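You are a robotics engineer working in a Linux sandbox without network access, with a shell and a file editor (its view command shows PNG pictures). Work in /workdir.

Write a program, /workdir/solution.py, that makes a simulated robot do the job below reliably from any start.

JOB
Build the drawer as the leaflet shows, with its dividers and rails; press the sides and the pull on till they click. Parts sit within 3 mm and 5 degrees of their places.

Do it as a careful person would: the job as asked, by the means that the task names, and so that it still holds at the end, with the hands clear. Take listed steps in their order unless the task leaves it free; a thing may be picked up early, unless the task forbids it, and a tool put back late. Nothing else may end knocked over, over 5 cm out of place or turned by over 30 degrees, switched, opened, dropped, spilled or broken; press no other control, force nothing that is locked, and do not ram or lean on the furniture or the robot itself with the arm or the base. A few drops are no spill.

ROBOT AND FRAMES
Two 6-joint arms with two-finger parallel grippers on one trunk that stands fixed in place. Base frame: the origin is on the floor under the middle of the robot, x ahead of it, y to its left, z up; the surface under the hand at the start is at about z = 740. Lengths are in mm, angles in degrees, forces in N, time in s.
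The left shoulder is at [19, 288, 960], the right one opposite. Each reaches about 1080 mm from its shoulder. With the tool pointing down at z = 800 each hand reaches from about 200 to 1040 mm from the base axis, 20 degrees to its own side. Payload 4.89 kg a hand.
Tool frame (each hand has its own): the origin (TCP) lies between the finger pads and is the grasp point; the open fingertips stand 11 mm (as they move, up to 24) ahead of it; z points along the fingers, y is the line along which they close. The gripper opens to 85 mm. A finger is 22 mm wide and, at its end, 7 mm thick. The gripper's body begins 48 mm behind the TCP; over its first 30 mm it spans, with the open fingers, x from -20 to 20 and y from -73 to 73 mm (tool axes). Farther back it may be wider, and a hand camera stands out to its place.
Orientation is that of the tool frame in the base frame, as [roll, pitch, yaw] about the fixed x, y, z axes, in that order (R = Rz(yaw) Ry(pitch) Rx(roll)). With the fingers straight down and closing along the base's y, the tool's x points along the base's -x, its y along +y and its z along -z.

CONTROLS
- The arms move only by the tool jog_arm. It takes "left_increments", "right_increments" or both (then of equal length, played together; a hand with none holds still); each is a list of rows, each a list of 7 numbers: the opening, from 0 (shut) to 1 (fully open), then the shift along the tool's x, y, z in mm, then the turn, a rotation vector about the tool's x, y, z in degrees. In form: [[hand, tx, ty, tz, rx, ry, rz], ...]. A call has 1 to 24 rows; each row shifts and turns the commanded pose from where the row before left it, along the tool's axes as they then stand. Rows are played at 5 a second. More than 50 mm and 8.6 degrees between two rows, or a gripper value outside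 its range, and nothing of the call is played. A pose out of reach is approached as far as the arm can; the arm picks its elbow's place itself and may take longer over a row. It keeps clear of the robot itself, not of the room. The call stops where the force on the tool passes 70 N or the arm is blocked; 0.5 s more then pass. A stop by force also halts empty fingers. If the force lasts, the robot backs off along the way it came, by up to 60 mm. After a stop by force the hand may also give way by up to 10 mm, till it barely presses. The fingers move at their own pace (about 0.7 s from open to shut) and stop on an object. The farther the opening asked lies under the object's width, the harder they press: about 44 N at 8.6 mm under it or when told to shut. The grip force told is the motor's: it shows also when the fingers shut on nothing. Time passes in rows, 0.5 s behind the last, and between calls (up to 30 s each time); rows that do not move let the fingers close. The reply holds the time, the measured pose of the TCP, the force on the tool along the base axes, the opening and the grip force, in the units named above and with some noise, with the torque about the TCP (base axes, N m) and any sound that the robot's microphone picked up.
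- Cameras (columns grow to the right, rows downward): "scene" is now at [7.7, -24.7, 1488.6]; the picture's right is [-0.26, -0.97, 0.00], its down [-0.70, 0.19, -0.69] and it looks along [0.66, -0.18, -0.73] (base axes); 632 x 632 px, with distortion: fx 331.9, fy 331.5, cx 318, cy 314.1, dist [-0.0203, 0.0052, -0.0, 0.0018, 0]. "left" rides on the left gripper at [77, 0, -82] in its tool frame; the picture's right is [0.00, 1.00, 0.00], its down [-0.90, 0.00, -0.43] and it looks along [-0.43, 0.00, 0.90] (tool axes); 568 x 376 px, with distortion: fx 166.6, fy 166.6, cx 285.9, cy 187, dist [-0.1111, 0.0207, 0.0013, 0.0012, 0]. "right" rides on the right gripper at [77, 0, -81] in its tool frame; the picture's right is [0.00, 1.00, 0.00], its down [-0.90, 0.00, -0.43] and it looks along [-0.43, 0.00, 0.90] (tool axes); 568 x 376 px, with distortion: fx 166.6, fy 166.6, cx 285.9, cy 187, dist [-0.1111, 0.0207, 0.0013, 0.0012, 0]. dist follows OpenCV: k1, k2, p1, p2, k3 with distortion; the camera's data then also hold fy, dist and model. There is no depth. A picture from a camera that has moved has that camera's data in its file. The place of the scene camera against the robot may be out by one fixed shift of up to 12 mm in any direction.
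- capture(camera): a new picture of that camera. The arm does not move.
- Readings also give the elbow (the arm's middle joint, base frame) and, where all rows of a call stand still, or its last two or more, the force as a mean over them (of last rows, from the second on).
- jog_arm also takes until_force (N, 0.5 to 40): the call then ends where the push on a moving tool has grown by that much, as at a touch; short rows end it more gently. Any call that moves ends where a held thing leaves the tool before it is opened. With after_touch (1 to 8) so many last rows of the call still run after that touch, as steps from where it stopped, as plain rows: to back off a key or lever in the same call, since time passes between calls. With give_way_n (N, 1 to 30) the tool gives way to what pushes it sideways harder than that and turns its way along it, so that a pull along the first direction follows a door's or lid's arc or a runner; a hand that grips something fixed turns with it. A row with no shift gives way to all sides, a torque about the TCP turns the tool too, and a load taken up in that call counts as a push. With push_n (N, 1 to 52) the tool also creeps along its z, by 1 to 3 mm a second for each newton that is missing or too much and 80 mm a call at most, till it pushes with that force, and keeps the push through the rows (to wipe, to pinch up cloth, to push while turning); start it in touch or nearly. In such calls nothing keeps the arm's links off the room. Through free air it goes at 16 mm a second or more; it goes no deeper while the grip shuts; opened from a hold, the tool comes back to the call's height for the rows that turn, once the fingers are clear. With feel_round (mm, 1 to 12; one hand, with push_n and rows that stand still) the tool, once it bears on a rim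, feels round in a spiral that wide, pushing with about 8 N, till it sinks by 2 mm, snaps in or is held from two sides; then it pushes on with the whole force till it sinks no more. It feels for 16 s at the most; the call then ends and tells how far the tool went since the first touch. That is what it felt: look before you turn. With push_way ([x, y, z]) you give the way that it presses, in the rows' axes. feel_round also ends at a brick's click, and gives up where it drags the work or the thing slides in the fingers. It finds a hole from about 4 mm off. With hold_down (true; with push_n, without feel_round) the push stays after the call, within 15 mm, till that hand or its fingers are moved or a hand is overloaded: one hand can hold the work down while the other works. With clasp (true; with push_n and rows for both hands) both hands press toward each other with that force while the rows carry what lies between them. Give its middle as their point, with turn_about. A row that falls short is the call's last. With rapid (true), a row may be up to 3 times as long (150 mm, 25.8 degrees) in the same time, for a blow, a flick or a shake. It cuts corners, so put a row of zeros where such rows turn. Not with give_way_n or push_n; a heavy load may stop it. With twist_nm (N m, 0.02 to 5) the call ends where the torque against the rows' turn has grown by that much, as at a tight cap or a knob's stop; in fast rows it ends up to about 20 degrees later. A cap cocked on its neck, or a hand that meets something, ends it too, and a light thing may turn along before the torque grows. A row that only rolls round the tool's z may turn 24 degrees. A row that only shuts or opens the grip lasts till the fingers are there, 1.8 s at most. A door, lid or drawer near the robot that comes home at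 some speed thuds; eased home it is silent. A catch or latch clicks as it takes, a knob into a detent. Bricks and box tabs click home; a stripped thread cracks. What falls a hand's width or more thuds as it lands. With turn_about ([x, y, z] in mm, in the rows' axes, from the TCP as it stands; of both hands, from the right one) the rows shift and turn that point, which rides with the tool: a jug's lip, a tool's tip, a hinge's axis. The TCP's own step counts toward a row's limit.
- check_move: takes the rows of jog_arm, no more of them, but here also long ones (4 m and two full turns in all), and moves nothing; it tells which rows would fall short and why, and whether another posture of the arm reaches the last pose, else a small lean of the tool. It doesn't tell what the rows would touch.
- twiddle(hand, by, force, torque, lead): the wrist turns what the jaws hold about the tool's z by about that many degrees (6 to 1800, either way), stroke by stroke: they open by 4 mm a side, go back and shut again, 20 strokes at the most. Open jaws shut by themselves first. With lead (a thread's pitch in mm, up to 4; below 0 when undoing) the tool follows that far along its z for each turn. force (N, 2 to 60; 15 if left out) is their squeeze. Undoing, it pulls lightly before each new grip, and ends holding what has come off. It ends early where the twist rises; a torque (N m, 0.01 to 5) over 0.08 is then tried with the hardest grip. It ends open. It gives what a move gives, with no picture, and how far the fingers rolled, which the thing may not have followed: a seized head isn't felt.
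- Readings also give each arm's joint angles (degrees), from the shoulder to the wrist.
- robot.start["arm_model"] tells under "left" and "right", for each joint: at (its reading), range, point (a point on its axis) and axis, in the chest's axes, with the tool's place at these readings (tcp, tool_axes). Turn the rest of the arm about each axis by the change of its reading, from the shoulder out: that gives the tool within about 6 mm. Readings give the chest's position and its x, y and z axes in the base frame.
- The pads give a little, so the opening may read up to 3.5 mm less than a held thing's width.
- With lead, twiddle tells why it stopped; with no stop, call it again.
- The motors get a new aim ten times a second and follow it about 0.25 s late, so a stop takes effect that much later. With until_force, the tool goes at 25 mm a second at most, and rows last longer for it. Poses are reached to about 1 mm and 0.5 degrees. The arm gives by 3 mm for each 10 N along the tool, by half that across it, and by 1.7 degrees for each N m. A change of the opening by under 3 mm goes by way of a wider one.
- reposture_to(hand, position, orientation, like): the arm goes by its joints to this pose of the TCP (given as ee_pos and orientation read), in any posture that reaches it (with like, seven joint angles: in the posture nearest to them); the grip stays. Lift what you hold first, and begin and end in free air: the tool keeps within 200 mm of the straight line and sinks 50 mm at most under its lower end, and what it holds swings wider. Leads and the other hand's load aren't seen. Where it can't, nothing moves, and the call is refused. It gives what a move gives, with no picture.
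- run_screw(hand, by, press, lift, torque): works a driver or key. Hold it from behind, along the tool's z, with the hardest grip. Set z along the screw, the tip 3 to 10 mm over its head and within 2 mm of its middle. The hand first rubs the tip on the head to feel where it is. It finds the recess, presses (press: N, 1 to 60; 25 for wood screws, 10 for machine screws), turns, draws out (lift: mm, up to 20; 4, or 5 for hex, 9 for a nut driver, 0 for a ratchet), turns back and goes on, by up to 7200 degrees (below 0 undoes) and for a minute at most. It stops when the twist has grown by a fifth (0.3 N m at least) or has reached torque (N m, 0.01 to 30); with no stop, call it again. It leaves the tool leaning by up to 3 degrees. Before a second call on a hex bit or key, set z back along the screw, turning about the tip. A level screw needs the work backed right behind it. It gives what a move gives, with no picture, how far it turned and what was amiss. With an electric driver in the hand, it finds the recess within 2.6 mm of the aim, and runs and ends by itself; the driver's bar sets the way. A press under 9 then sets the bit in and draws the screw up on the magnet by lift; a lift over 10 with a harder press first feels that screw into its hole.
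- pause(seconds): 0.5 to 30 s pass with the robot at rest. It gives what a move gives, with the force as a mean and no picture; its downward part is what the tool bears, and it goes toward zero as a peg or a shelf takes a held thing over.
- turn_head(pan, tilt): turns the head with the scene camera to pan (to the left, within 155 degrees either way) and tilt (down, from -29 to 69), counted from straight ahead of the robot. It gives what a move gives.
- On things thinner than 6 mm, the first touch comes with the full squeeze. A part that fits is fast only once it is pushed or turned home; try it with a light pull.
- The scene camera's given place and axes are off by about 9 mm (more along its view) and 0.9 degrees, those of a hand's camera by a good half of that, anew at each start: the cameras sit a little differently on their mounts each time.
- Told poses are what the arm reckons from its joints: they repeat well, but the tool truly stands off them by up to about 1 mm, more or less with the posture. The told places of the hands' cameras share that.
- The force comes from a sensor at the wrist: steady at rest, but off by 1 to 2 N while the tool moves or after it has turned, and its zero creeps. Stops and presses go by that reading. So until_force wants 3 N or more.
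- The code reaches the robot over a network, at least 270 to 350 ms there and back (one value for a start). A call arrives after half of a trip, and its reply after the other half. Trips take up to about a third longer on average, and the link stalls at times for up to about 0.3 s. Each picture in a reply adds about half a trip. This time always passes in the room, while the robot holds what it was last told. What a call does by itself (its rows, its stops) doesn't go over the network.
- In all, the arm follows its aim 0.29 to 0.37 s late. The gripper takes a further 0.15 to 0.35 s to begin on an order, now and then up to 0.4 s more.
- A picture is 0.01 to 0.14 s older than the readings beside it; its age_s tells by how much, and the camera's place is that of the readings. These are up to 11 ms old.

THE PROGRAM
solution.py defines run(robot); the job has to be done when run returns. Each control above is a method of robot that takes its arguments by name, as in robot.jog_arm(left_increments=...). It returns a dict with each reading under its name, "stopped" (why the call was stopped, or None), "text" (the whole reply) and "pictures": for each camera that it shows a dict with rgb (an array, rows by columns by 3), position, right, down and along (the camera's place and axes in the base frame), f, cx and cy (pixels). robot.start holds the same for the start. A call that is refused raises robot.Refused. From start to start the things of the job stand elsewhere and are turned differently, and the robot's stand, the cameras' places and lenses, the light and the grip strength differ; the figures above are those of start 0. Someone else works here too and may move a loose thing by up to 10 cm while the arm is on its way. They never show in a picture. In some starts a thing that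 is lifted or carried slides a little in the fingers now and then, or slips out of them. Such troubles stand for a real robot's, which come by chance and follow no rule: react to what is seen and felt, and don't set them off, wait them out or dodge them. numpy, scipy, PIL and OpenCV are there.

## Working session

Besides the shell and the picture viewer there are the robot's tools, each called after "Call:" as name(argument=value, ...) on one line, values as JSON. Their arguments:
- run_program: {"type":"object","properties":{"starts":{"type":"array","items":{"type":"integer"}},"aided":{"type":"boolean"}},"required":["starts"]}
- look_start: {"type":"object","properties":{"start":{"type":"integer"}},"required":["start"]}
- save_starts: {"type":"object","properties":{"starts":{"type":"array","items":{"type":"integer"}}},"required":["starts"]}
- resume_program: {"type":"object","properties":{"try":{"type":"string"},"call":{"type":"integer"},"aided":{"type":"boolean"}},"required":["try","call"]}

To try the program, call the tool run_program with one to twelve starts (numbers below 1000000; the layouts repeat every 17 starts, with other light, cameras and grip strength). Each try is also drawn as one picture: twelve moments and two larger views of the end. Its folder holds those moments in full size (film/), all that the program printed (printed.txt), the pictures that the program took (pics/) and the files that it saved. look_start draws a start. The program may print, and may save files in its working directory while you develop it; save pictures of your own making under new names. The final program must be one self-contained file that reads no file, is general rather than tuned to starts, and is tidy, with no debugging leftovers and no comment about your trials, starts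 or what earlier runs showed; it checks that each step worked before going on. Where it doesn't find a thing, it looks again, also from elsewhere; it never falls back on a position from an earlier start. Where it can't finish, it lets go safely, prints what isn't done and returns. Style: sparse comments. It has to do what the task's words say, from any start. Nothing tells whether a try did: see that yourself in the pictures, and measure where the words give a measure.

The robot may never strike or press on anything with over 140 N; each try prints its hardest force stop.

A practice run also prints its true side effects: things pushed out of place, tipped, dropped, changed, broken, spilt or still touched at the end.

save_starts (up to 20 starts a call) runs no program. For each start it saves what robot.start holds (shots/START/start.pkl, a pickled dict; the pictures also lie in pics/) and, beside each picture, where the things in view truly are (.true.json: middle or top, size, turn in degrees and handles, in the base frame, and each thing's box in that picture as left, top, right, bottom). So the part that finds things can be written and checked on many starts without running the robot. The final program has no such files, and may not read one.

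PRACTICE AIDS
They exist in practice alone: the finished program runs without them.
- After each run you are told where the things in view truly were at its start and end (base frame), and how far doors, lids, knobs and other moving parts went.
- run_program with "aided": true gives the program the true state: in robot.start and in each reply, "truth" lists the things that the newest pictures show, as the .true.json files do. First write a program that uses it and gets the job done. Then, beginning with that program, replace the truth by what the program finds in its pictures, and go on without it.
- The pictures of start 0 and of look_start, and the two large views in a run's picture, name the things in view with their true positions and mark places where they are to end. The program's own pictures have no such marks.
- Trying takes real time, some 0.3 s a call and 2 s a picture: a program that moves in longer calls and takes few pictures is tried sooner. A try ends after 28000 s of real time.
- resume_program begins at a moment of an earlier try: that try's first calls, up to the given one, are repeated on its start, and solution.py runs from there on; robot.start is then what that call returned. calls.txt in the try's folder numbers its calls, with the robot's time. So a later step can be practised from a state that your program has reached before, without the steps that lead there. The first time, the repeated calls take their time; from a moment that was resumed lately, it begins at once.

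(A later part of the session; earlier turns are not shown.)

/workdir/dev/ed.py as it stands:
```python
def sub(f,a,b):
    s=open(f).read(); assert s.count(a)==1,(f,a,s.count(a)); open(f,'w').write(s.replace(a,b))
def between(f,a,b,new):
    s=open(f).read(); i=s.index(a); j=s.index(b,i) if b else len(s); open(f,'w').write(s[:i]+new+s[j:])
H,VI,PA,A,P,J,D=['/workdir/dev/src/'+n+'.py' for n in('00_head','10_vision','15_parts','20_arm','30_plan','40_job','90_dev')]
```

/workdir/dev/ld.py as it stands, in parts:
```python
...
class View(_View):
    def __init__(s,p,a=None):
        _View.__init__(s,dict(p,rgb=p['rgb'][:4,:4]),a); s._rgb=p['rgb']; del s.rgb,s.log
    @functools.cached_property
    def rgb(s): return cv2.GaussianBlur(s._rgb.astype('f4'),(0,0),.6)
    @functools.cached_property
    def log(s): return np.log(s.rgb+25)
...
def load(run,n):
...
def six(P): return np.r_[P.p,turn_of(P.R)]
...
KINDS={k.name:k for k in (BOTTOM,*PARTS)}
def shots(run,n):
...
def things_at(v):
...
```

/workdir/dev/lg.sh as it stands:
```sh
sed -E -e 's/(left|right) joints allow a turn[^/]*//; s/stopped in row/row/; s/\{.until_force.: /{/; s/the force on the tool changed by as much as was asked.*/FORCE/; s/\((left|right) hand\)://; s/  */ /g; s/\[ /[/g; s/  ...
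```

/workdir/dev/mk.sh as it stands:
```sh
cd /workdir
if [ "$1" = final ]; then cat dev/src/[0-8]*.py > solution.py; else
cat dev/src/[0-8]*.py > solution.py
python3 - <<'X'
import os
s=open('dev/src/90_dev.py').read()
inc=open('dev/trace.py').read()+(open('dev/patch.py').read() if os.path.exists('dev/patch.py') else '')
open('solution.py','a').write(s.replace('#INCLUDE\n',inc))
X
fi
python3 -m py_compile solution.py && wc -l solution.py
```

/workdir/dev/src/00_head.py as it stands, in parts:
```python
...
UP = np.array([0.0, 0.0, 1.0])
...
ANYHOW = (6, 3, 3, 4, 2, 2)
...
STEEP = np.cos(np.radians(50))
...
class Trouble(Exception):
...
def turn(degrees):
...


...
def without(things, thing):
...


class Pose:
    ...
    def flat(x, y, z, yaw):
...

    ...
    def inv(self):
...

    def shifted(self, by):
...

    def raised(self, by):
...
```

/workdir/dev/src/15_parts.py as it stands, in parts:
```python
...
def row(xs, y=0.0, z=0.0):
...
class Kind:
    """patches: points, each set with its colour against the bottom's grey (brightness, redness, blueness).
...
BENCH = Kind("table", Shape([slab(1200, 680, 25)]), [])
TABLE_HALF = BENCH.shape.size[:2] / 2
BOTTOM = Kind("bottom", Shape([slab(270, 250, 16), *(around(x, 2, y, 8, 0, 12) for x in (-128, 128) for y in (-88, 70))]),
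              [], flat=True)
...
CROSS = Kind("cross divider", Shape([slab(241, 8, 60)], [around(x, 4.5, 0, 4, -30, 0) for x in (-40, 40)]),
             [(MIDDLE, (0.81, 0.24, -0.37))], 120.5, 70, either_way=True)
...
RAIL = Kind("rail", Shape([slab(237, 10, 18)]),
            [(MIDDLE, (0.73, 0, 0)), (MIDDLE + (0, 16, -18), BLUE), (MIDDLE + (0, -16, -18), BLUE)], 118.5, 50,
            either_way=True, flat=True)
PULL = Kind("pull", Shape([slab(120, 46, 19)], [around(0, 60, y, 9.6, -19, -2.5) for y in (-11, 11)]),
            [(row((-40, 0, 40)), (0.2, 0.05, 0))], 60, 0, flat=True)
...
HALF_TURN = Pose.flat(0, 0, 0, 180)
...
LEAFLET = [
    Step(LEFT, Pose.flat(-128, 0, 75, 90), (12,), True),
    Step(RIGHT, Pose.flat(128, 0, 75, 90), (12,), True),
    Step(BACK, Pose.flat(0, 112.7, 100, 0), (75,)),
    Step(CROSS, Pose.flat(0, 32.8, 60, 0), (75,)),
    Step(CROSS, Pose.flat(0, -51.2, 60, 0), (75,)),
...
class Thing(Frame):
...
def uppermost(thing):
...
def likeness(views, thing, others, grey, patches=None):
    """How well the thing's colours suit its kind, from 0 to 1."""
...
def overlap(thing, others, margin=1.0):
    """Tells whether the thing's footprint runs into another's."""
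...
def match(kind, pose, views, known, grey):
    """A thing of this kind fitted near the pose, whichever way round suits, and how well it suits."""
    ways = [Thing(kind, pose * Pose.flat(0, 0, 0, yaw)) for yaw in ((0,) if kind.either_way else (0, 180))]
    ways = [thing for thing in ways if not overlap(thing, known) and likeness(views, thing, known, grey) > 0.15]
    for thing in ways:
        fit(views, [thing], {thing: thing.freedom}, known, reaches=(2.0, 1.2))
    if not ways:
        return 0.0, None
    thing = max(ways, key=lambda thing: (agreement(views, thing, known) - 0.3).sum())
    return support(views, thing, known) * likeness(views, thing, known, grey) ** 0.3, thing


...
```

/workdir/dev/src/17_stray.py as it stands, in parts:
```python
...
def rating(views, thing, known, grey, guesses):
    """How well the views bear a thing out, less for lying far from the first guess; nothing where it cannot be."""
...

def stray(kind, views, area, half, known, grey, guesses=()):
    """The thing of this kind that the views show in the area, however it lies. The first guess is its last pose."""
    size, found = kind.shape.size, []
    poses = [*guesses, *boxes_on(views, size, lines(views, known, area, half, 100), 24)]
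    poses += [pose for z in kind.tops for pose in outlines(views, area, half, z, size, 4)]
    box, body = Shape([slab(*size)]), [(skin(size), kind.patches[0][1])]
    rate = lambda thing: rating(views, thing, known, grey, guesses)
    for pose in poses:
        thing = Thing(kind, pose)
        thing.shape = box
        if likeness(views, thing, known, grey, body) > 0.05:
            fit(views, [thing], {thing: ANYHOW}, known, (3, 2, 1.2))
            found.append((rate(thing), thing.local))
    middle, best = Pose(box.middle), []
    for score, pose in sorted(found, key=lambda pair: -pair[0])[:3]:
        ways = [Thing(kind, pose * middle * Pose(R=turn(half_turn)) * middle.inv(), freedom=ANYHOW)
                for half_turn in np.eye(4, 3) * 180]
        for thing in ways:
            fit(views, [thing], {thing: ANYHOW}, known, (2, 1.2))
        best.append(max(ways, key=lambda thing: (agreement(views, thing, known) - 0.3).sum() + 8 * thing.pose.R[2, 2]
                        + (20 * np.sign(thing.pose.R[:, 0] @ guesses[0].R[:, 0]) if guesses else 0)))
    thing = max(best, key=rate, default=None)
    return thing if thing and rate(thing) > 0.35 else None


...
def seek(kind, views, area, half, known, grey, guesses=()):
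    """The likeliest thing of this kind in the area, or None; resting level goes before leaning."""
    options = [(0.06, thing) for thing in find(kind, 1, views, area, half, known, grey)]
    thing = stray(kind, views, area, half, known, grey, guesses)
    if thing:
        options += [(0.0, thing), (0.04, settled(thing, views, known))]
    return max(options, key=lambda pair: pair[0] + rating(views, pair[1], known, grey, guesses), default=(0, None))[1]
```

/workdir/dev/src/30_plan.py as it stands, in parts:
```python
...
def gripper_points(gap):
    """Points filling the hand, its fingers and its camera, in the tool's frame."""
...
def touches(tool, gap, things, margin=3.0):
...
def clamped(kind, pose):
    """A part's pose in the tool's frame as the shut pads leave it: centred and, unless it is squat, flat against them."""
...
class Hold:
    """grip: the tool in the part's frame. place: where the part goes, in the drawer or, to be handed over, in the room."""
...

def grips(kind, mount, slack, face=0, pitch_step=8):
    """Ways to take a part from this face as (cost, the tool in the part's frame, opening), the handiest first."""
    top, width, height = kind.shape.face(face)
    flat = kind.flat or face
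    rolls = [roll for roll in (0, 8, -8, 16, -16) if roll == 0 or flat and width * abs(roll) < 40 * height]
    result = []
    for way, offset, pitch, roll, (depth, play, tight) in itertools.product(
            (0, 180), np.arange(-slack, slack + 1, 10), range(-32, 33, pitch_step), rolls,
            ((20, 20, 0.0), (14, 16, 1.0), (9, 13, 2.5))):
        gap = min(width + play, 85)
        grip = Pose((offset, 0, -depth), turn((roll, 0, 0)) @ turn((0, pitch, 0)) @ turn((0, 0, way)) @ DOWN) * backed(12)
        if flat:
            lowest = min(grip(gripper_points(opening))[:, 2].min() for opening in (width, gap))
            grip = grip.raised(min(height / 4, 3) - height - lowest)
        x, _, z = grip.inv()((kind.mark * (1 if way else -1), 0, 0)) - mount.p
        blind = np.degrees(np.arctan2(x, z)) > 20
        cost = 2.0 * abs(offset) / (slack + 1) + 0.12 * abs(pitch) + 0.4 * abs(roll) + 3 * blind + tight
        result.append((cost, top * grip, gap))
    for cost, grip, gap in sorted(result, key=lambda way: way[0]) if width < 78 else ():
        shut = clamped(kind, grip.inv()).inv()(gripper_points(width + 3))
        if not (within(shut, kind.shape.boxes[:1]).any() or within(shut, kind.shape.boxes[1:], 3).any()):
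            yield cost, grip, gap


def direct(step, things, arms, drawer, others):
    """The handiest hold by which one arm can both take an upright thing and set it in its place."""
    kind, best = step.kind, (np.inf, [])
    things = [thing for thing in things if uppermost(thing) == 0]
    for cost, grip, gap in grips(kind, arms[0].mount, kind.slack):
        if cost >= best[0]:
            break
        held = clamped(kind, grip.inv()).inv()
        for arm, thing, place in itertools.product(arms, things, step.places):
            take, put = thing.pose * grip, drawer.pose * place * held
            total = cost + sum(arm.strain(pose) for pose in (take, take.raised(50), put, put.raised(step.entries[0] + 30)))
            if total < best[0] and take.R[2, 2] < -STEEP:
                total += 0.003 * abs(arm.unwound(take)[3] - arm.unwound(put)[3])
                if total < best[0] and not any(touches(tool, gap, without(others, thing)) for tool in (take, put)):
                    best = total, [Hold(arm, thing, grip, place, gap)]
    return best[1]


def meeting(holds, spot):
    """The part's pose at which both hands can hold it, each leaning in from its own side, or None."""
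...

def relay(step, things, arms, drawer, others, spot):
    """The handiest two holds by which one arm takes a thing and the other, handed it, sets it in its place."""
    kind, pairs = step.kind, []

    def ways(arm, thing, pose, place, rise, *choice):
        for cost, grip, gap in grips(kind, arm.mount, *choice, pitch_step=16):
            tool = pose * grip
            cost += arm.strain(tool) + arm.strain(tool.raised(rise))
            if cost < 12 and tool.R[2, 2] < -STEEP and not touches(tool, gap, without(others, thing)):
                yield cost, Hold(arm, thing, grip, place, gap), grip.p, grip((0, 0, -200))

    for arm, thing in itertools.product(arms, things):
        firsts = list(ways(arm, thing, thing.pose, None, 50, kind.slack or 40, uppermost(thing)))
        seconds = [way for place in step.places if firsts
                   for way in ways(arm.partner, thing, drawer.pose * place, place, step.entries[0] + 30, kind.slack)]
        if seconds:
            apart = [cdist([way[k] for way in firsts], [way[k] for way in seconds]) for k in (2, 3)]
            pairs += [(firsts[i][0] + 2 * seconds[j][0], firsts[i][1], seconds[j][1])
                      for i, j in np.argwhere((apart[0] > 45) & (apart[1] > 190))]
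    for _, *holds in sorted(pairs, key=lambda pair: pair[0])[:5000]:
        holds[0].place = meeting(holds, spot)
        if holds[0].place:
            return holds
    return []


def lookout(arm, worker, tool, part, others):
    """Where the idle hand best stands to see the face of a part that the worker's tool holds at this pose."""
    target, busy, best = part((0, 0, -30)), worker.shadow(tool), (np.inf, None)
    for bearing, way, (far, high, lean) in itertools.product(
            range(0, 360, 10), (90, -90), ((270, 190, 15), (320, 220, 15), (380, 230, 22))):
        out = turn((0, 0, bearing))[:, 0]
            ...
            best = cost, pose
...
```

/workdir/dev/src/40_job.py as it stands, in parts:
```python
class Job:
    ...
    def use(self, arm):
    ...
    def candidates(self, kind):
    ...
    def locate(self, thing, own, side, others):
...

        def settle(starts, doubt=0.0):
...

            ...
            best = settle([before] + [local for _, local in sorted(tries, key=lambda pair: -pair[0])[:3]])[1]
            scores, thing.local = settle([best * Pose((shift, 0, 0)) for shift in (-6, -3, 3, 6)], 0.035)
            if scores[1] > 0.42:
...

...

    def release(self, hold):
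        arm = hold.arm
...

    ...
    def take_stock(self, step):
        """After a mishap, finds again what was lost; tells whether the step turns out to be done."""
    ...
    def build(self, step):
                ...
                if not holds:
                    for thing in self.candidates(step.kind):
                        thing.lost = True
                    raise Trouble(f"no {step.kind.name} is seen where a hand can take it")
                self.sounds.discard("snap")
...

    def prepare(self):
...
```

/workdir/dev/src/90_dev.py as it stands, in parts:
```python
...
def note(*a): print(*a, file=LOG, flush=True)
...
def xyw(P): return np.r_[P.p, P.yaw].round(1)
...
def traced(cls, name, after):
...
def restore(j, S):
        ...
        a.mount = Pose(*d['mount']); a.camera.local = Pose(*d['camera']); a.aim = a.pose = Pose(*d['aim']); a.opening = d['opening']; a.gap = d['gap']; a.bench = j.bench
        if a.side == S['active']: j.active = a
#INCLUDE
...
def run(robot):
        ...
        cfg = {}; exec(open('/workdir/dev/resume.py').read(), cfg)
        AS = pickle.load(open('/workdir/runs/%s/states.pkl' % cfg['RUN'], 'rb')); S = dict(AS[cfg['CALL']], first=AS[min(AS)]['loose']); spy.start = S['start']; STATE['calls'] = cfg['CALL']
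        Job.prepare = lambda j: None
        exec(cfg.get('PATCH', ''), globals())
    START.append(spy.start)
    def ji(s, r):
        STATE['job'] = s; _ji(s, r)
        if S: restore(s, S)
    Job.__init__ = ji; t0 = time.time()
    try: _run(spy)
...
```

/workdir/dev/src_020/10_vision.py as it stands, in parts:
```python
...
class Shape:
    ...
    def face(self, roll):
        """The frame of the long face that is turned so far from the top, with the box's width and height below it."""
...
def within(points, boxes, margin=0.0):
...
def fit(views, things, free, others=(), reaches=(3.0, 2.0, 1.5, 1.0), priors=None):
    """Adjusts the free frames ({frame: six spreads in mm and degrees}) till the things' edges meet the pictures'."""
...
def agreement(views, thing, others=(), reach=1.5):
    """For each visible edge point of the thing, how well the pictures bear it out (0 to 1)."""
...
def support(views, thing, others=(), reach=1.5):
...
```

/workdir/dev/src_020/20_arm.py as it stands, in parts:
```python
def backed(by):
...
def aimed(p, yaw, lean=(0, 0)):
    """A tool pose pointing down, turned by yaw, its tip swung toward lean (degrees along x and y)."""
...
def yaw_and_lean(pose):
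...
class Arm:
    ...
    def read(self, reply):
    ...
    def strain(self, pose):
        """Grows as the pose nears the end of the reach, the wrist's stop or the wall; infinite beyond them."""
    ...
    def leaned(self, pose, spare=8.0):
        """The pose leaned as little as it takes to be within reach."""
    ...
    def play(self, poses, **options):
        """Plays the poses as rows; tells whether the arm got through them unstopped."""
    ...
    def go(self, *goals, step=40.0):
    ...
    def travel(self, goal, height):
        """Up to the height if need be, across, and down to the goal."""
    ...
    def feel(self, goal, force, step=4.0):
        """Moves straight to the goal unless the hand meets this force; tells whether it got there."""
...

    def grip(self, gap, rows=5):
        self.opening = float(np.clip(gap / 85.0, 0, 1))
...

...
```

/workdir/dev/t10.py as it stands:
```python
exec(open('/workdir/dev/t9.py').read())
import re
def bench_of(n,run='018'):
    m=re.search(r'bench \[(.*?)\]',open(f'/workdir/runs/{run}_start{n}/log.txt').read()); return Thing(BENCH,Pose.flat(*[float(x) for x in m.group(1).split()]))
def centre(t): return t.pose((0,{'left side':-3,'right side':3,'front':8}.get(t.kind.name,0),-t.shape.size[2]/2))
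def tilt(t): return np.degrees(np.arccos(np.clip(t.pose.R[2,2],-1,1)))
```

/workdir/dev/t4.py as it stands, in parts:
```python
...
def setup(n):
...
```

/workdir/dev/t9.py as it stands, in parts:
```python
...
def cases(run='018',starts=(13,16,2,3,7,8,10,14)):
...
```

```bash
cd /workdir; python3 - <<'E'
exec(open('dev/ed.py').read())
ST='/workdir/dev/src/17_stray.py'
sub(J,"settle([best * Pose((shift, 0, 0)) for shift in (-6, -3, 3, 6)], 0.035)","settle([best * Pose(shift) for shift in (*row((-6, -3, 3, 6)), (0, -1.5, 0), (0, 1.5, 0))], 0.035)")
sub(PA,'''    ways = [Thing(kind, pose * Pose.flat(0, 0, 0, yaw)) for yaw in ((0,) if kind.either_way else (0, 180))]
    ways = [thing for''','''    ways = [Thing(kind, way) for way in (pose, pose * HALF_TURN)]
    if kind.either_way or kind is PULL:
        # The pull looks alike both ways round: the way that clips on is found by trying.
        ways = [max(ways, key=lambda thing: thing.pose.R[:, 1] @ pose.p)]
    ways = [thing for''')
between(ST,"    middle, best = Pose(box.middle), []","    thing = max(best, key=rate",'''    best = [which_way(Thing(kind, pose, freedom=ANYHOW), views, known, grey, guesses)
            for _, pose in sorted(found, key=lambda pair: -pair[0])[:3]]
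''')
sub(ST,"def stray(kind",'''def which_way(thing, views, known, grey, guesses):
    """The thing as it is, turned over or end for end: whichever suits its details and its last pose."""
    def merit(way):
        alike = np.sign(way.pose.R[:, 0] @ guesses[0].R[:, 0]) if guesses else 0
        return (agreement(views, way, known) - 0.3).sum() + 8 * way.pose.R[2, 2] + 20 * alike + 60 * likeness(views, way, known, grey)

    middle = Pose(thing.shape.middle)
    ways = [Thing(thing.kind, thing.pose * middle * Pose(R=turn(half_turn)) * middle.inv(), freedom=thing.freedom)
            for half_turn in np.eye(4, 3) * 180]
    for way in ways:
        fit(views, [way], {way: way.freedom}, known, (2, 1.2))
    return max(ways, key=merit)


def stray(kind''')
between(ST,"    return max(options, key",None,'''    _, thing = max(options, key=lambda pair: pair[0] + rating(views, pair[1], known, grey, guesses), default=(0, None))
    return thing and which_way(thing, views, known, grey, guesses)
''')
E
cat > dev/t15.py <<'E'
exec(open('/workdir/dev/t10.py').read())
OUT={}
for n,m,d,W,x in cases(starts=eval(sys.argv[1])):
    if not x or x['centre'][2]<700: continue
    t0=time.time(); kind=KINDS[d['kind']]; K=things_at(W[0]); spot=Pose((*d['at'][0][:2],740),bench_of(n).pose.R)
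    t=seek(kind,W,spot,(330,330),K,d['grey'],[Pose(*d['at'])])
    e=np.linalg.norm(centre(t)-x['centre']) if t else 999
    OUT[n,m]=t and (kind.name,t.pose.p,t.pose.R,t.freedom)
    dt=t and abs(tilt(t)-x['tilt']); 
    if t and kind is RAIL: dt=min(dt,abs(180-tilt(t)-x['tilt']))
    if e>4 or dt>6: print(n,m,kind.name,'tilt',x['tilt'],t and 'got %d err %.0f s%.2f'%(tilt(t),e,support(W,t,K)),'%.0fs'%(time.time()-t0),flush=True)
pickle.dump(OUT,open('/tmp/s%s.pkl'%sys.argv[2],'wb')); print(len(OUT),'cases')
E
nohup python3 dev/t15.py "(13,3,8,14,7,16,2,10)" 0 > /tmp/a0 2>&1 &
cat > dev/t16.py <<'E'
exec(open('/workdir/dev/t4.py').read().split("if __name__")[0])
for n in (0,6,13):
  arms,T,spot=setup(n); b=T[0]
  for st in (LEAFLET[10],LEAFLET[3],LEAFLET[0],LEAFLET[8]):
    for nm,R in (('over',turn((180,0,0))),('side',turn((90,0,0))),('end',turn((0,90,0)))):
      if nm=='end' and st.kind is not PULL: continue
      out=[]
      for yaw in (0,90,200):
        P=Pose(R=turn((0,0,yaw))@R); z=P(st.kind.shape.points)[:,2].min(); t=Thing(st.kind,P.shifted(np.array([b.pose.p[0],b.pose.p[1]+250,740-z])-P(st.kind.shape.middle)*[1,1,0]))
        t0=time.time(); hs=relay(st,[t],arms,b,[b],spot)
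        out.append(('>'.join(map(say,hs)) or 'NONE')+' %.0fs'%(time.time()-t0))
      print(n,st.kind.name,nm,out,flush=True)
E
timeout 500 python3 dev/t16.py
```

```text
0 pull over ['NONE 15s', 'NONE 15s', 'NONE 14s']
0 pull side ['l-40/16>r0/0 5s', 'l40/-16>r0/0 5s', 'l40/-16>r0/0 4s']
0 pull end ['NONE 2s', 'NONE 2s', 'NONE 2s']
0 cross divider over ['NONE 22s', 'NONE 23s', 'NONE 21s']
0 cross divider side ['l-30/0>r20/0 5s', 'l30/0>r-20/0 5s', 'l30/0>r-20/0 4s']
0 left side over ['NONE 2s', 'NONE 2s', 'NONE 2s']
0 left side side ['l20/-16~>r-20/0 2s', 'l20/-16~>r-20/0 1s', 'l20/-16~>r-20/0 1s']
0 rail over ['NONE 35s', 'NONE 36s', 'NONE 32s']
0 rail side ['l-40/0>r10/0 20s', 'l40/0>r-10/0 20s', 'l40/0>r-10/0 19s']
6 pull over ['NONE 15s', 'NONE 16s', 'NONE 15s']
6 pull side ['l-40/16>r0/0 5s', 'l40/-16>r0/0 5s', 'l40/-16>r0/0 4s']
6 pull end ['NONE 2s', 'NONE 2s', 'NONE 2s']
6 cross divider over ['NONE 22s', 'NONE 22s', 'NONE 22s']
6 cross divider side ['l-30/0>r20/0 5s', 'l30/0>r-20/0 5s', 'l30/0>r-20/0 5s']
6 left side over ['NONE 2s', 'NONE 2s', 'NONE 2s']
6 left side side ['l20/-16~>r-20/0 1s', 'l20/-16~>r-20/0 2s', 'l20/-16~>r-20/0 1s']
```

```bash
cd /workdir; python3 - <<'E'
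exec(open('dev/ed.py').read())
sub(P,"def grips(kind, mount, slack, face=0, pitch_step=8):","def grips(kind, mount, slack, face=0, pitches=range(-32, 33, 8)):")
sub(P,"range(-32, 33, pitch_step), rolls,","pitches, rolls,")
between(P,"def relay(","def lookout",'''def usable(arm, thing, pose, others, rise, *choice):
    """The grips by which the arm can hold a thing at this pose and lift it, as (cost, grip, opening)."""
    for cost, grip, gap in grips(thing.kind, arm.mount, *choice):
        tool = pose * grip
        if tool.R[2, 2] < -STEEP:
            cost += arm.strain(tool) + arm.strain(tool.raised(rise))
            if cost < 14 and not touches(tool, gap, without(others, thing)):
                yield cost, grip, gap


def takes(arm, thing, others):
    return usable(arm, thing, thing.pose, others, 50, thing.kind.slack or 40, uppermost(thing), range(-48, 49, 16))


def relay(step, things, arms, drawer, others, spot):
    """The handiest two holds by which one arm takes a thing and the other, handed it, sets it in its place."""
    pairs = []
    for arm, thing in itertools.product(arms, things):
        firsts = [(cost, Hold(arm, thing, grip, None, gap)) for cost, grip, gap in takes(arm, thing, others)]
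        seconds = [(cost, Hold(arm.partner, thing, grip, place, gap)) for place in step.places if firsts
                   for cost, grip, gap in usable(arm.partner, thing, drawer.pose * place, others, step.entries[0] + 30,
                                                 step.kind.slack, 0, range(-32, 33, 16))]
        if seconds:
            apart = lambda spot: cdist(*([spot(hold.grip) for _, hold in ways] for ways in (firsts, seconds)))
            fair = (apart(lambda grip: grip.p) > 40) & (apart(lambda grip: grip((0, 0, -200))) > 190)
            pairs += [(firsts[i][0] + 2 * seconds[j][0], firsts[i][1], seconds[j][1])
                      for i, j in np.argwhere(fair & (apart(lambda grip: grip.R[:, 2]) < 1.65))]
    for _, *holds in sorted(pairs, key=lambda pair: pair[0])[:5000]:
        holds[0].place = meeting(holds, spot)
        if holds[0].place:
            return holds
    return []


''')
E
sed -i 's/for n in (0,6,13)/for n in (0,)/; s/(LEAFLET\[10\],LEAFLET\[3\],LEAFLET\[0\],LEAFLET\[8\])/(LEAFLET[10],LEAFLET[3],LEAFLET[0])/' dev/t16.py; timeout 500 python3 dev/t16.py; cat /tmp/a0
```

```text
0 pull over ['l-20/132>r0/32 5s', 'l20/-132>r0/-32 6s', 'l20/-132>r0/-32 5s']
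0 pull side ['l-40/16>r0/0 6s', 'l40/-16>r0/0 7s', 'l40/-16>r0/0 6s']
0 pull end ['NONE 2s', 'l-40/48>r0/0 3s', 'l-40/48>r0/0 3s']
0 cross divider over ['NONE 12s', 'NONE 12s', 'NONE 12s']
0 cross divider side ['l-30/0>r20/0 7s', 'l30/0>r-20/0 7s', 'l30/0>r-20/0 6s']
0 left side over ['NONE 3s', 'NONE 3s', 'NONE 2s']
0 left side side ['l20/-16~>r-20/0 2s', 'l20/-16~>r-20/0 2s', 'l20/-16~>r-20/0 2s']
13 1 right side tilt 90 None 18s
13 6 long divider tilt 0 got 0 err 46 s0.66 18s
3 4 cross divider tilt 0 got 0 err 47 s0.71 18s
3 6 long divider tilt 0 got 0 err 115 s0.68 17s
8 1 right side tilt 90 got 103 err 8 s0.47 21s
14 1 right side tilt 63 got 89 err 17 s0.49 20s
14 5 long divider tilt 25 got 70 err 197 s0.63 21s
```

```bash
cd /workdir; python3 - <<'E'
exec(open('dev/ed.py').read())
sub(P,"def grips(kind,","@functools.cache\ndef grips(kind,")
between(P,"    for cost, grip, gap in sorted(result","def direct",'''    return [way for way in sorted(result, key=lambda way: way[0]) if width < 78 and fits_round(kind, way[1], width)]


''')
sub(P,"@functools.cache\ndef grips(kind,",'''def fits_round(kind, grip, width):
    shut = clamped(kind, grip.inv()).inv()(gripper_points(width + 3))
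    return not (within(shut, kind.shape.boxes[:1]).any() or within(shut, kind.shape.boxes[1:], 3).any())


@functools.cache
def grips(kind,''')
sub(P,'''def takes(arm, thing, others):
    return usable(arm, thing, thing.pose, others, 50, thing.kind.slack or 40, uppermost(thing), range(-48, 49, 16))
''','''def takes(arm, thing, pose, others, pitches=range(-48, 49, 16)):
    return usable(arm, thing, pose, others, 50, thing.kind.slack or 40, uppermost(thing), pitches)
''')
sub(P,"in takes(arm, thing, others)]","in takes(arm, thing, thing.pose, others)]")
sub(P,"def lookout(",'''def open_ways(thing, arms, others, bench):
    """Level shifts that take a hemmed-in thing to where a hand gets round it. One on edge only goes lengthwise."""
    _, width, height = thing.shape.face(uppermost(thing))
    clash = lambda pose: sum(within((other.pose.inv() * pose)(thing.shape.points), other.shape.boxes, -1).sum() for other in others)
    for bearing in range(0, 360, 30 if 2 * width > height else 180):
        way, free = turn((0, 0, thing.pose.yaw + bearing))[:, 0], []
        for distance in range(10, 200, 10):
            pose = thing.pose.shifted(way * distance)
            if clash(pose) > clash(thing.pose) + 2 or not within(bench.pose.inv()([pose.p]), ON_TABLE):
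                break
            if len(free) < 3 and any(any(takes(arm, thing, pose, others, (0,))) for arm in arms):
                free.append(way * distance)
        yield from free[-1:]


def dragging(thing, shifts, arms, others):
    """The handiest way to drag a thing by one of these shifts with shut fingers on its top, as (arm, tool, shift)."""
    top, best = thing.pose * thing.shape.face(uppermost(thing))[0], (np.inf, None)
    leans = [(0, 0)] + [lean * turn((0, 0, bearing))[:2, 0] for lean in (15, 30) for bearing in range(0, 360, 45)]
    for (cost, shift), arm, offset, yaw, lean in itertools.product(shifts, arms, (0, 0.25, -0.25), range(0, 360, 90), leans):
        tool = aimed(top((offset * thing.shape.size[0], 0, 0)), top.yaw + yaw, lean) * backed(24)
        path = [tool.shifted(shift * share + 3 * UP) for share in np.linspace(0, 1, 6)]
        cost += 8 * abs(offset) + 0.1 * np.linalg.norm(lean)
        if cost < best[0]:
            cost += arm.strain(path[0]) + arm.strain(path[-1]) + arm.strain(tool.raised(50))
            if cost < best[0] and not any(touches(pose, 0, others, 5) for pose in path):
                best = cost, (arm, tool, shift)
    return best[1]


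def lookout(''')
sub(PA,"BOTTOM = Kind(","ON_TABLE = np.array([[(-560, 560), (-70, 300), (-10, 300)]])\nBOTTOM = Kind(")
sub(J,"    def release(self",'''    def drag_clear(self, thing):
        """Drags a thing that no hand gets round into the open, if it can."""
        others, thing.lost = without(self.standing, thing), True
        in_rack = lambda shift: overlap(Thing(thing.kind, thing.pose.shifted(shift)), self.racked, -20)
        shifts = [(np.linalg.norm(shift) / 30 + 3 * in_rack(shift), shift)
                  for shift in open_ways(thing, self.arms, others, self.bench)]
        way = dragging(thing, sorted(shifts, key=lambda pair: pair[0]), self.arms, others)
        if way:
            arm, tool, shift = way
            self.use(arm)
            arm.opening = 0.0
            arm.travel(tool.raised(20), self.height())
            if not arm.feel(tool.raised(-15), 4, 2):
                arm.slide(shift, 8)
                thing.local = thing.local.shifted((arm.pose.p - tool.p) * (1, 1, 0))
            arm.go(arm.leaned(arm.aim.raised(60)))

    def release(self''')
sub(A,"    def grip(self",'''    def slide(self, shift, force):
        """Moves level while pressing down with this force."""
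        path = [self.aim.shifted(shift * share) for share in np.linspace(0, 1, int(np.linalg.norm(shift) / 8) + 2)]
        self.play(path[:1] * 3 + path, push_n=force, push_way=(-UP @ self.aim.R).tolist(), until_force=force + 12)
        self.aim = self.pose

    def grip(self''')
sub(J,'''                    for thing in self.candidates(step.kind):
                        thing.lost = True
''','''                    for thing in self.candidates(step.kind)[:1]:
                        self.drag_clear(thing)
''')
sub(D,"        if a.side == S['active']","        if a.side + '_ee_pos' in S['now']: a.read(S['now']); a.aim = a.pose; a.opening = S.get('opening', a.gap / 85)\n        if a.side == S['active']")
sub(D,"first=AS[min(AS)]['loose']);","first=AS[min(AS)]['loose'], now=robot.start);")
sub(D,"        if S: restore(s, S)\n","        if S: restore(s, S); globals().get('AFTER', lambda j: None)(s)\n")
open('dev/trace.py','a').write('''traced(Job,'drag_clear',lambda r,t,j,x: note('drag',xyw(x.pose),'%.0fs'%t))
traced(Arm,'slide',lambda r,t,a,s,f: note('  slide',a.side,s,a.pose.p,yaw_and_lean(a.pose),'F',a.force,a.reply['text'].split('\\n')[-2:]))
''')
E
cat > dev/t17.py <<'E'
exec(open('/workdir/dev/t4.py').read().split("if __name__")[0])
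def state(run,n,k=-1):
    arms,V=shots(run,n); K=things_at(V[k]); arms=list(arms.values()); arms[0].partner,arms[1].partner=arms[::-1]
    S=pickle.load(open(f'/workdir/runs/{run}_start{n}/states.pkl','rb')); b=Thing(BENCH,Pose(*S[max(S)]['bench']))
    for a in arms: a.bench=b
    return arms,K,b,V
if __name__=='__main__':
  for run,n,kind,k in (('021',109,CROSS,-1),('020',13,PULL,-1)):
    arms,K,b,V=state(run,n,k); t=[x for x in K if x.kind is kind and x.parent is None][0]; O=without(K,t); t0=time.time()
    sh=list(open_ways(t,arms,O,b)); print(six(t.pose),sh,'%.0fs'%(time.time()-t0))
    w=dragging(t,sorted([(np.linalg.norm(s)/30,s) for s in sh],key=lambda p:p[0]),arms,O); print(w and (w[0].side,w[1].p,yaw_and_lean(w[1]),w[2]),'%.0fs'%(time.time()-t0))
E
timeout 500 python3 dev/t17.py; cat /tmp/a0; sed -n '186,200p' runs/021_start109/calls.txt | cut -c1-150
```

```text
[ 714.79 -117.01  800.      0.02   -0.71 -176.93] [array([-119.83,   -6.42,   -0.  ])] 12s
('left', array([ 714.79, -105.01,  820.78]), (3.0685514196637773, array([ -0., -30.])), array([-119.83,   -6.42,   -0.  ])) 13s
13 1 right side tilt 90 None 18s
13 6 long divider tilt 0 got 0 err 46 s0.66 18s
3 4 cross divider tilt 0 got 0 err 47 s0.71 18s
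3 6 long divider tilt 0 got 0 err 115 s0.68 17s
8 1 right side tilt 90 got 103 err 8 s0.47 21s
14 1 right side tilt 63 got 89 err 17 s0.49 20s
14 5 long divider tilt 25 got 70 err 197 s0.63 21s
14 8 rail tilt 90 None 9s
14 9 pull tilt 180 got 74 err 15 s0.50 10s
7 0 left side tilt 67 got 90 err 14 s0.42 19s
7 1 right side tilt 7 None 18s
186 423.1 s jog_arm
187 425.1 s jog_arm
188 429.2 s jog_arm
189 430.6 s jog_arm
190 432.0 s jog_arm
191 434.4 s jog_arm
192 434.7 s capture
193 437.3 s jog_arm
194 437.6 s capture
195 440.0 s jog_arm
196 440.3 s capture
197 442.7 s jog_arm
198 443.0 s capture
199 445.4 s jog_arm
200 445.7 s captureTraceback (most recent call last):
  File "/workdir/dev/t17.py", line 9, in <module>
    arms,K,b,V=state(run,n,k); t=[x for x in K if x.kind is kind and x.parent is None][0]; O=without(K,t); t0=time.time()
                                 ~~~~~~~~~~~~~~~~~~~~~~~~~~~~~~~~~~~~~~~~~~~~~~~~~~~~~^^^
IndexError: list index out of range
```

```bash
cd /workdir; python3 - <<'E'
exec(open('dev/ed.py').read())
between(P,"    leans = [(0, 0)] +","        path = [tool","""    leans = [(0, 0)] + [lean * turn((0, 0, top.yaw + bearing))[:2, 0] for lean in (8, 16, 30) for bearing in range(0, 360, 90)]
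    spots = np.array(list(itertools.product((0, 0.25, -0.25), (0, 5, -5), (0,))))
    for (cost, shift), arm, spot, yaw, lean in itertools.product(shifts, arms, spots, range(0, 360, 90), leans):
        tool = aimed(top(spot * (thing.shape.size[0], 1, 1)), top.yaw + yaw, lean) * backed(24)
""")
sub(P,"        cost += 8 * abs(offset) + 0.1 * np.linalg.norm(lean)\n","        cost += np.abs(spot) @ (8, 0.1, 0) + 0.1 * np.linalg.norm(lean)\n")
sub(P,"        path = [tool.shifted(shift * share + 3 * UP) for share in np.linspace(0, 1, 6)]\n","")
sub(P,"            cost += arm.strain(path[0])","            path = [tool.shifted(shift * share + 3 * UP) for share in np.linspace(0, 1, 6)]\n            cost += arm.strain(path[0])")
sub(D,"        Job.prepare = lambda j: None\n","""        def prepare(j):
            if 'LOST' in cfg:
                name, p = cfg['LOST']; t = min((x for x in j.loose if x.kind.name == name), key=lambda x: np.linalg.norm(x.pose.p - cfg.get('NEAR', p)))
                t.local = Pose(p, t.local.R); t.lost = True; j.take_stock(j.todo[0])
        Job.prepare = prepare
        if 'STEPS' in cfg:
            _bb = Job.build; left = [cfg['STEPS']]
            def bb(j, s):
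                if not left[0]: raise Trouble('enough')
                left[0] -= 1; return _bb(j, s)
            Job.build = bb
""")
E
sed -i "s/,('020',13,PULL,-1)):/,):/" dev/t17.py; timeout 500 python3 dev/t17.py; cat > dev/resume.py <<'E'
RUN='021_start109'; CALL=178; LOST=('cross divider',(692,-200,950)); STEPS=1
E
sh dev/mk.sh; cat /tmp/a0 | tail -5
```

```text
[ 714.79 -117.01  800.      0.02   -0.71 -176.93] [array([-119.83,   -6.42,   -0.  ])] 11s
('right', array([ 714.34, -108.68,  823.73]), (93.06855141966378, array([ 0.43, -7.99])), array([-119.83,   -6.42,   -0.  ])) 12s
1724 solution.py
14 5 long divider tilt 25 got 70 err 197 s0.63 21s
14 8 rail tilt 90 None 9s
14 9 pull tilt 180 got 74 err 15 s0.50 10s
7 0 left side tilt 67 got 90 err 14 s0.42 19s
7 1 right side tilt 7 None 18s
```

Call:
resume_program(try="021_start109", call=188, aided=true)

```text
start 109: the program ran to its end; ended at 431 s after 4 calls; force stops 0; side effects: none; picture: runs/022_start109/film.png
truly, at the start (base frame, mm): drawer bottom middle [712.0, -250.0, 754.0], turned 6.0 degrees; drawer back middle [750.0, -505.0, 799.0], turned 0.0 degrees; drawer front middle [817.0, -666.0, 807.0], turned 3.0 degrees; cross divider middle [716.0, 87.0, 779.0], turned -2.0 degrees; long divider middle [719.0, 179.0, 779.0], turned -2.0 degrees; cross divider middle [717.0, 133.0, 779.0], turned -2.0 degrees; long divider middle [720.0, 225.0, 779.0], turned -2.0 degrees; gallery rail middle [875.0, 39.0, 749.0], turned -1.0 degrees; gallery rail middle [910.0, -385.0, 749.0], turned 177.0 degrees; left drawer side middle [689.0, -48.0, 777.0], turned -88.0 degrees; right drawer side middle [750.0, -440.0, 786.0], turned -90.0 degrees; edge pull middle [935.0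, -121.0, 749.0], turned -89.0 degrees; board rack middle [750.0, -509.0, 753.0], turned -90.0 degrees; board rack middle [717.0, 131.0, 753.0], turned -92.0 degrees
truly, at the end (base frame, mm): drawer bottom middle [713.0, -252.0, 754.0], turned 6.0 degrees; drawer back middle [702.0, -139.0, 806.0], turned 6.0 degrees; drawer front middle [817.0, -666.0, 807.0], turned 3.0 degrees; cross divider middle [709.0, -218.0, 786.0], turned 6.0 degrees; long divider middle [719.0, 179.0, 779.0], turned -2.0 degrees; cross divider middle [714.0, -116.0, 770.0], turned 3.0 degrees; long divider middle [720.0, 225.0, 779.0], turned -2.0 degrees; gallery rail middle [875.0, 39.0, 749.0], turned -1.0 degrees; gallery rail middle [910.0, -385.0, 749.0], turned 177.0 degrees; left drawer side middle [589.0, -264.0, 794.0], turned 6.0 degrees; right drawer side middle [837.0, -239.0, 794.0], turned 6.0 degrees; edge pull middle [935.0, -121.0, 749.0], turned -89.0 degrees; board rack middle [750.0, -510.0, 753.0], turned -90.0 degrees; drawer leaflet middle [1115.0, -244.0, 873.0], turned -90.0 degrees; board rack middle [717.0, 131.0, 753.0], turned -92.0 degrees
jog_arm was refused: 1.0023529411764707 is not a number from 0 to 1
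jog_arm was refused: 1.0023529411764707 is not a number from 0 to 1
jog_arm was refused: 1.0023529411764707 is not a number from 0 to 1
jog_arm was refused: 1.0023529411764707 is not a number from 0 to 1
Not done: cross divider, long divider, long divider, front, rail, rail, pull
```

```bash
cd /workdir; sed -i "s|S.get('opening', a.gap / 85)|min(a.gap / 85, 1.0)|" dev/src/90_dev.py; sh dev/mk.sh; tail -3 /tmp/a0
```

```text
1724 solution.py
10 1 right side tilt 9 None 18s
10 9 rail tilt 0 got 17 err 3 s0.80 10s
81 cases
```

Call:
resume_program(try="021_start109", call=188, aided=true)

```text
start 109: the program ran to its end; ended at 540 s after 48 calls; force stops 0; side effects: none; picture: runs/023_start109/film.png
truly, at the start (base frame, mm): drawer bottom middle [712.0, -250.0, 754.0], turned 6.0 degrees; drawer back middle [750.0, -505.0, 799.0], turned 0.0 degrees; drawer front middle [817.0, -666.0, 807.0], turned 3.0 degrees; cross divider middle [716.0, 87.0, 779.0], turned -2.0 degrees; long divider middle [719.0, 179.0, 779.0], turned -2.0 degrees; cross divider middle [717.0, 133.0, 779.0], turned -2.0 degrees; long divider middle [720.0, 225.0, 779.0], turned -2.0 degrees; gallery rail middle [875.0, 39.0, 749.0], turned -1.0 degrees; gallery rail middle [910.0, -385.0, 749.0], turned 177.0 degrees; left drawer side middle [689.0, -48.0, 777.0], turned -88.0 degrees; right drawer side middle [750.0, -440.0, 786.0], turned -90.0 degrees; edge pull middle [935.0, -121.0, 749.0], turned -89.0 degrees; board rack middle [750.0, -509.0, 753.0], turned -90.0 degrees; board rack middle [717.0, 131.0, 753.0], turned -92.0 degrees
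truly, at the end (base frame, mm): drawer bottom middle [713.0, -252.0, 754.0], turned 6.0 degrees; drawer back middle [702.0, -139.0, 806.0], turned 6.0 degrees; drawer front middle [817.0, -666.0, 807.0], turned 3.0 degrees; cross divider middle [709.0, -218.0, 786.0], turned 6.0 degrees; long divider middle [719.0, 179.0, 779.0], turned -2.0 degrees; cross divider middle [717.0, -302.0, 786.0], turned 6.0 degrees; long divider middle [720.0, 225.0, 779.0], turned -2.0 degrees; gallery rail middle [875.0, 39.0, 749.0], turned -1.0 degrees; gallery rail middle [910.0, -385.0, 749.0], turned 177.0 degrees; left drawer side middle [588.0, -264.0, 794.0], turned 6.0 degrees; right drawer side middle [837.0, -239.0, 794.0], turned 6.0 degrees; edge pull middle [935.0, -121.0, 749.0], turned -89.0 degrees
enough
Not done: long divider, long divider, front, rail, rail, pull
```

```bash
cd /workdir; sh dev/lg.sh 023_start109 260; tail -3 /tmp/a0
```

```text
capture keys ['stopped', 'text', 'taken', 'truth', 'pictures']
search #5 [(([720., -247., 851., -28., -11., -172.]), array([711.2, -250.8, 823.2]), (6, 3, 3, 4, 2, 2))] TRUE [([709.0, -218.0, 786.0], 6.0, 0, [756.0, 816.0]), ([710.0, -250.0, 823.0], 4.0, 20, [755.0, 890.0])] 38s
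STEP cross divider call 190
 there #6 [720.5 -246.7 851.2 -176.] [0.56 0.66] like 0.96
 there #7 [720.8 -246.4 851.1 -176.1] [0.56 0.63 0.66] like 0.97
take cross divider None right grip [20. 0. -8.] (180.0, ([0., 0.])) gap 28.0 7.9 held [20.94 0. 7.87 0. 0. 180.] F [-0.6 -0.2 -1.4] call 199 40s
 line #9 D [713.6 -251.4 5.7] s 0.71 0.71 0.44 0.77 held [21.3 -0.3 7.7] 0.0 off [-0.5 0.3 104.7 0.1 -0. -0.3] true dz 0.3 h 1/0.0
 line #11 D [713.6 -251.3 5.7] s 0.71 0.70 0.43 0.76 held [21.3 -0.4 7.5] -0.0 off [0.3 -0.1 82.4 0.1 -0.1 -0.4] true dz 0.6 h 1/0.2
 line #13 D [713.5 -250.8 5.7] s 0.69 0.70 0.42 0.74 held [21.3 -0.5 7.1] -0.1 off [-0.2 0.6 69.3 -0.3 0.5 -0.4] true dz 0.7 h 4/2.1
 jog 215 r 8 {10} [697.6 -304.2 808.6] F [0.6 -0.5 0.7] T [0.03 -0.17 -0.09] gap 7.9 / row 8 FORCE
 line #15 D [713.3 -250.8 5.8] s 0.59 0.68 0.44 0.63 held [20.2 -0.5 7.3] 0.0 off [1.1 0.6 -0.8 0.1 -0.3 -0.3] true dz 0.8 h 0/1.1
 insert above seat -0.1 F [0.6 -0.5 0.7] set() call 217
 sits True [0.5 0.3 -0.3 0.1 0.1 0.] s 0.68 0.63
set cross divider None call 223 98s
work TROUBLE enough
END 226 calls 19 shots 187 s jog 126 capture 35
10 1 right side tilt 9 None 18s
10 9 rail tilt 0 got 17 err 3 s0.80 10s
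81 cases
```

```bash
cd /workdir; cat > dev/resume.py <<'E'
RUN='021_start109'; CALL=178; LOST=('cross divider',(714,-120,850)); STEPS=1
E
sed -n '200,206p' runs/021_start109/calls.txt; cat /tmp/a0 | tail -8
```

```text
200 445.7 s capture
201 477.2 s jog_arm
202 478.6 s jog_arm
203 480.8 s jog_arm
204 481.1 s capture
205 483.7 s jog_arm
206 484.0 s capture
2 1 right side tilt 0 got 85 err 247 s0.67 19s
2 3 cross divider tilt 80 got 1 err 105 s0.66 18s
2 7 rail tilt 0 got 21 err 2 s0.79 11s
2 8 rail tilt 20 None 9s
10 0 left side tilt 62 None 16s
10 1 right side tilt 9 None 18s
10 9 rail tilt 0 got 17 err 3 s0.80 10s
81 cases
```

Call:
resume_program(try="021_start109", call=199, aided=true)

```text
start 109: the program ran to its end; ended at 559 s after 48 calls; force stops 0; side effects: none; picture: runs/024_start109/film.png
truly, at the start (base frame, mm): drawer bottom middle [712.0, -250.0, 754.0], turned 6.0 degrees; drawer back middle [750.0, -505.0, 799.0], turned 0.0 degrees; drawer front middle [817.0, -666.0, 807.0], turned 3.0 degrees; cross divider middle [716.0, 87.0, 779.0], turned -2.0 degrees; long divider middle [719.0, 179.0, 779.0], turned -2.0 degrees; cross divider middle [717.0, 133.0, 779.0], turned -2.0 degrees; long divider middle [720.0, 225.0, 779.0], turned -2.0 degrees; gallery rail middle [875.0, 39.0, 749.0], turned -1.0 degrees; gallery rail middle [910.0, -385.0, 749.0], turned 177.0 degrees; left drawer side middle [689.0, -48.0, 777.0], turned -88.0 degrees; right drawer side middle [750.0, -440.0, 786.0], turned -90.0 degrees; edge pull middle [935.0, -121.0, 749.0], turned -89.0 degrees; board rack middle [750.0, -509.0, 753.0], turned -90.0 degrees; board rack middle [717.0, 131.0, 753.0], turned -92.0 degrees
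truly, at the end (base frame, mm): drawer bottom middle [713.0, -251.0, 754.0], turned 6.0 degrees; drawer back middle [702.0, -139.0, 806.0], turned 6.0 degrees; drawer front middle [817.0, -666.0, 807.0], turned 3.0 degrees; cross divider middle [709.0, -218.0, 786.0], turned 6.0 degrees; long divider middle [719.0, 179.0, 779.0], turned -2.0 degrees; cross divider middle [718.0, -302.0, 786.0], turned 6.0 degrees; long divider middle [720.0, 225.0, 779.0], turned -2.0 degrees; gallery rail middle [875.0, 39.0, 749.0], turned -1.0 degrees; gallery rail middle [910.0, -385.0, 749.0], turned 177.0 degrees; left drawer side middle [589.0, -264.0, 794.0], turned 6.0 degrees; right drawer side middle [837.0, -239.0, 794.0], turned 6.0 degrees; edge pull middle [935.0, -121.0, 749.0], turned -89.0 degrees
enough
Not done: long divider, long divider, front, rail, rail, pull
```

```bash
cd /workdir; sh dev/lg.sh 024_start109 260
```

```text
capture keys ['stopped', 'text', 'taken', 'truth', 'pictures']
search #5 [(([710., -266., 852., 29., -1., -172.]), array([720.2, -266. , 823.7]), (6, 3, 3, 4, 2, 2))] TRUE [([709.0, -218.0, 786.0], 6.0, 0, [756.0, 816.0]), ([720.0, -265.0, 823.0], 5.0, 19, [756.0, 891.0])] 39s
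STEP cross divider call 190
 there #6 [710.7 -266.3 851.9 -174.7] [0.63 0.69] like 0.96
 there #7 [710.7 -266.1 852. -174.7] [0.63 0.68 0.66] like 0.94
take cross divider None right grip [20. 0. -8.] (180.0, ([0., 0.])) gap 28.0 7.9 held [19.67 0. 8.09 0.21 0. 180.] F [-0.1 -0.2 -1.2] call 199 49s
 line #9 D [713.6 -251.4 5.7] s 0.71 0.71 0.43 0.78 held [20. -0.5 8.5] -0.7 off [-0.2 1.1 105.5 0.4 -0.3 -0.5] true dz -0.5 h 1/1.1
 line #11 D [713.6 -251.4 5.7] s 0.70 0.70 0.38 0.76 held [20. -0.5 8.3] -0.6 off [-0. -0.2 82.5 -0.1 -0.1 0.] true dz 0.5 h 0/0.4
 line #13 D [713.5 -250.8 5.7] s 0.68 0.69 0.41 0.73 held [20. -0.5 7.9] -0.6 off [-0.1 0.3 67.4 -0. -0.1 -0.4] true dz 0.6 h 0/0.2
 jog 215 r 8 {10} [700. -304.2 807.9] F [-0.3 -0.3 2.9] T [-0.05 0.5 -0.3] gap 7.9 / row 7 FORCE
 line #15 D [713.3 -251. 5.7] s 0.56 0.67 0.44 0.60 held [19.1 -0.1 8.6] -0.5 off [-0.1 0.1 -0.2 -0. -0. -0.] true dz 0.2 h 0/0.2
 insert above seat 0.0 F [-0.3 -0.3 2.9] set() call 217
 sits True [-0.1 0.1 -0.2 0.2 -0.2 -0.2] s 0.64 0.57
set cross divider None call 223 101s
work TROUBLE enough
END 226 calls 19 shots 199 s jog 136 capture 33
```

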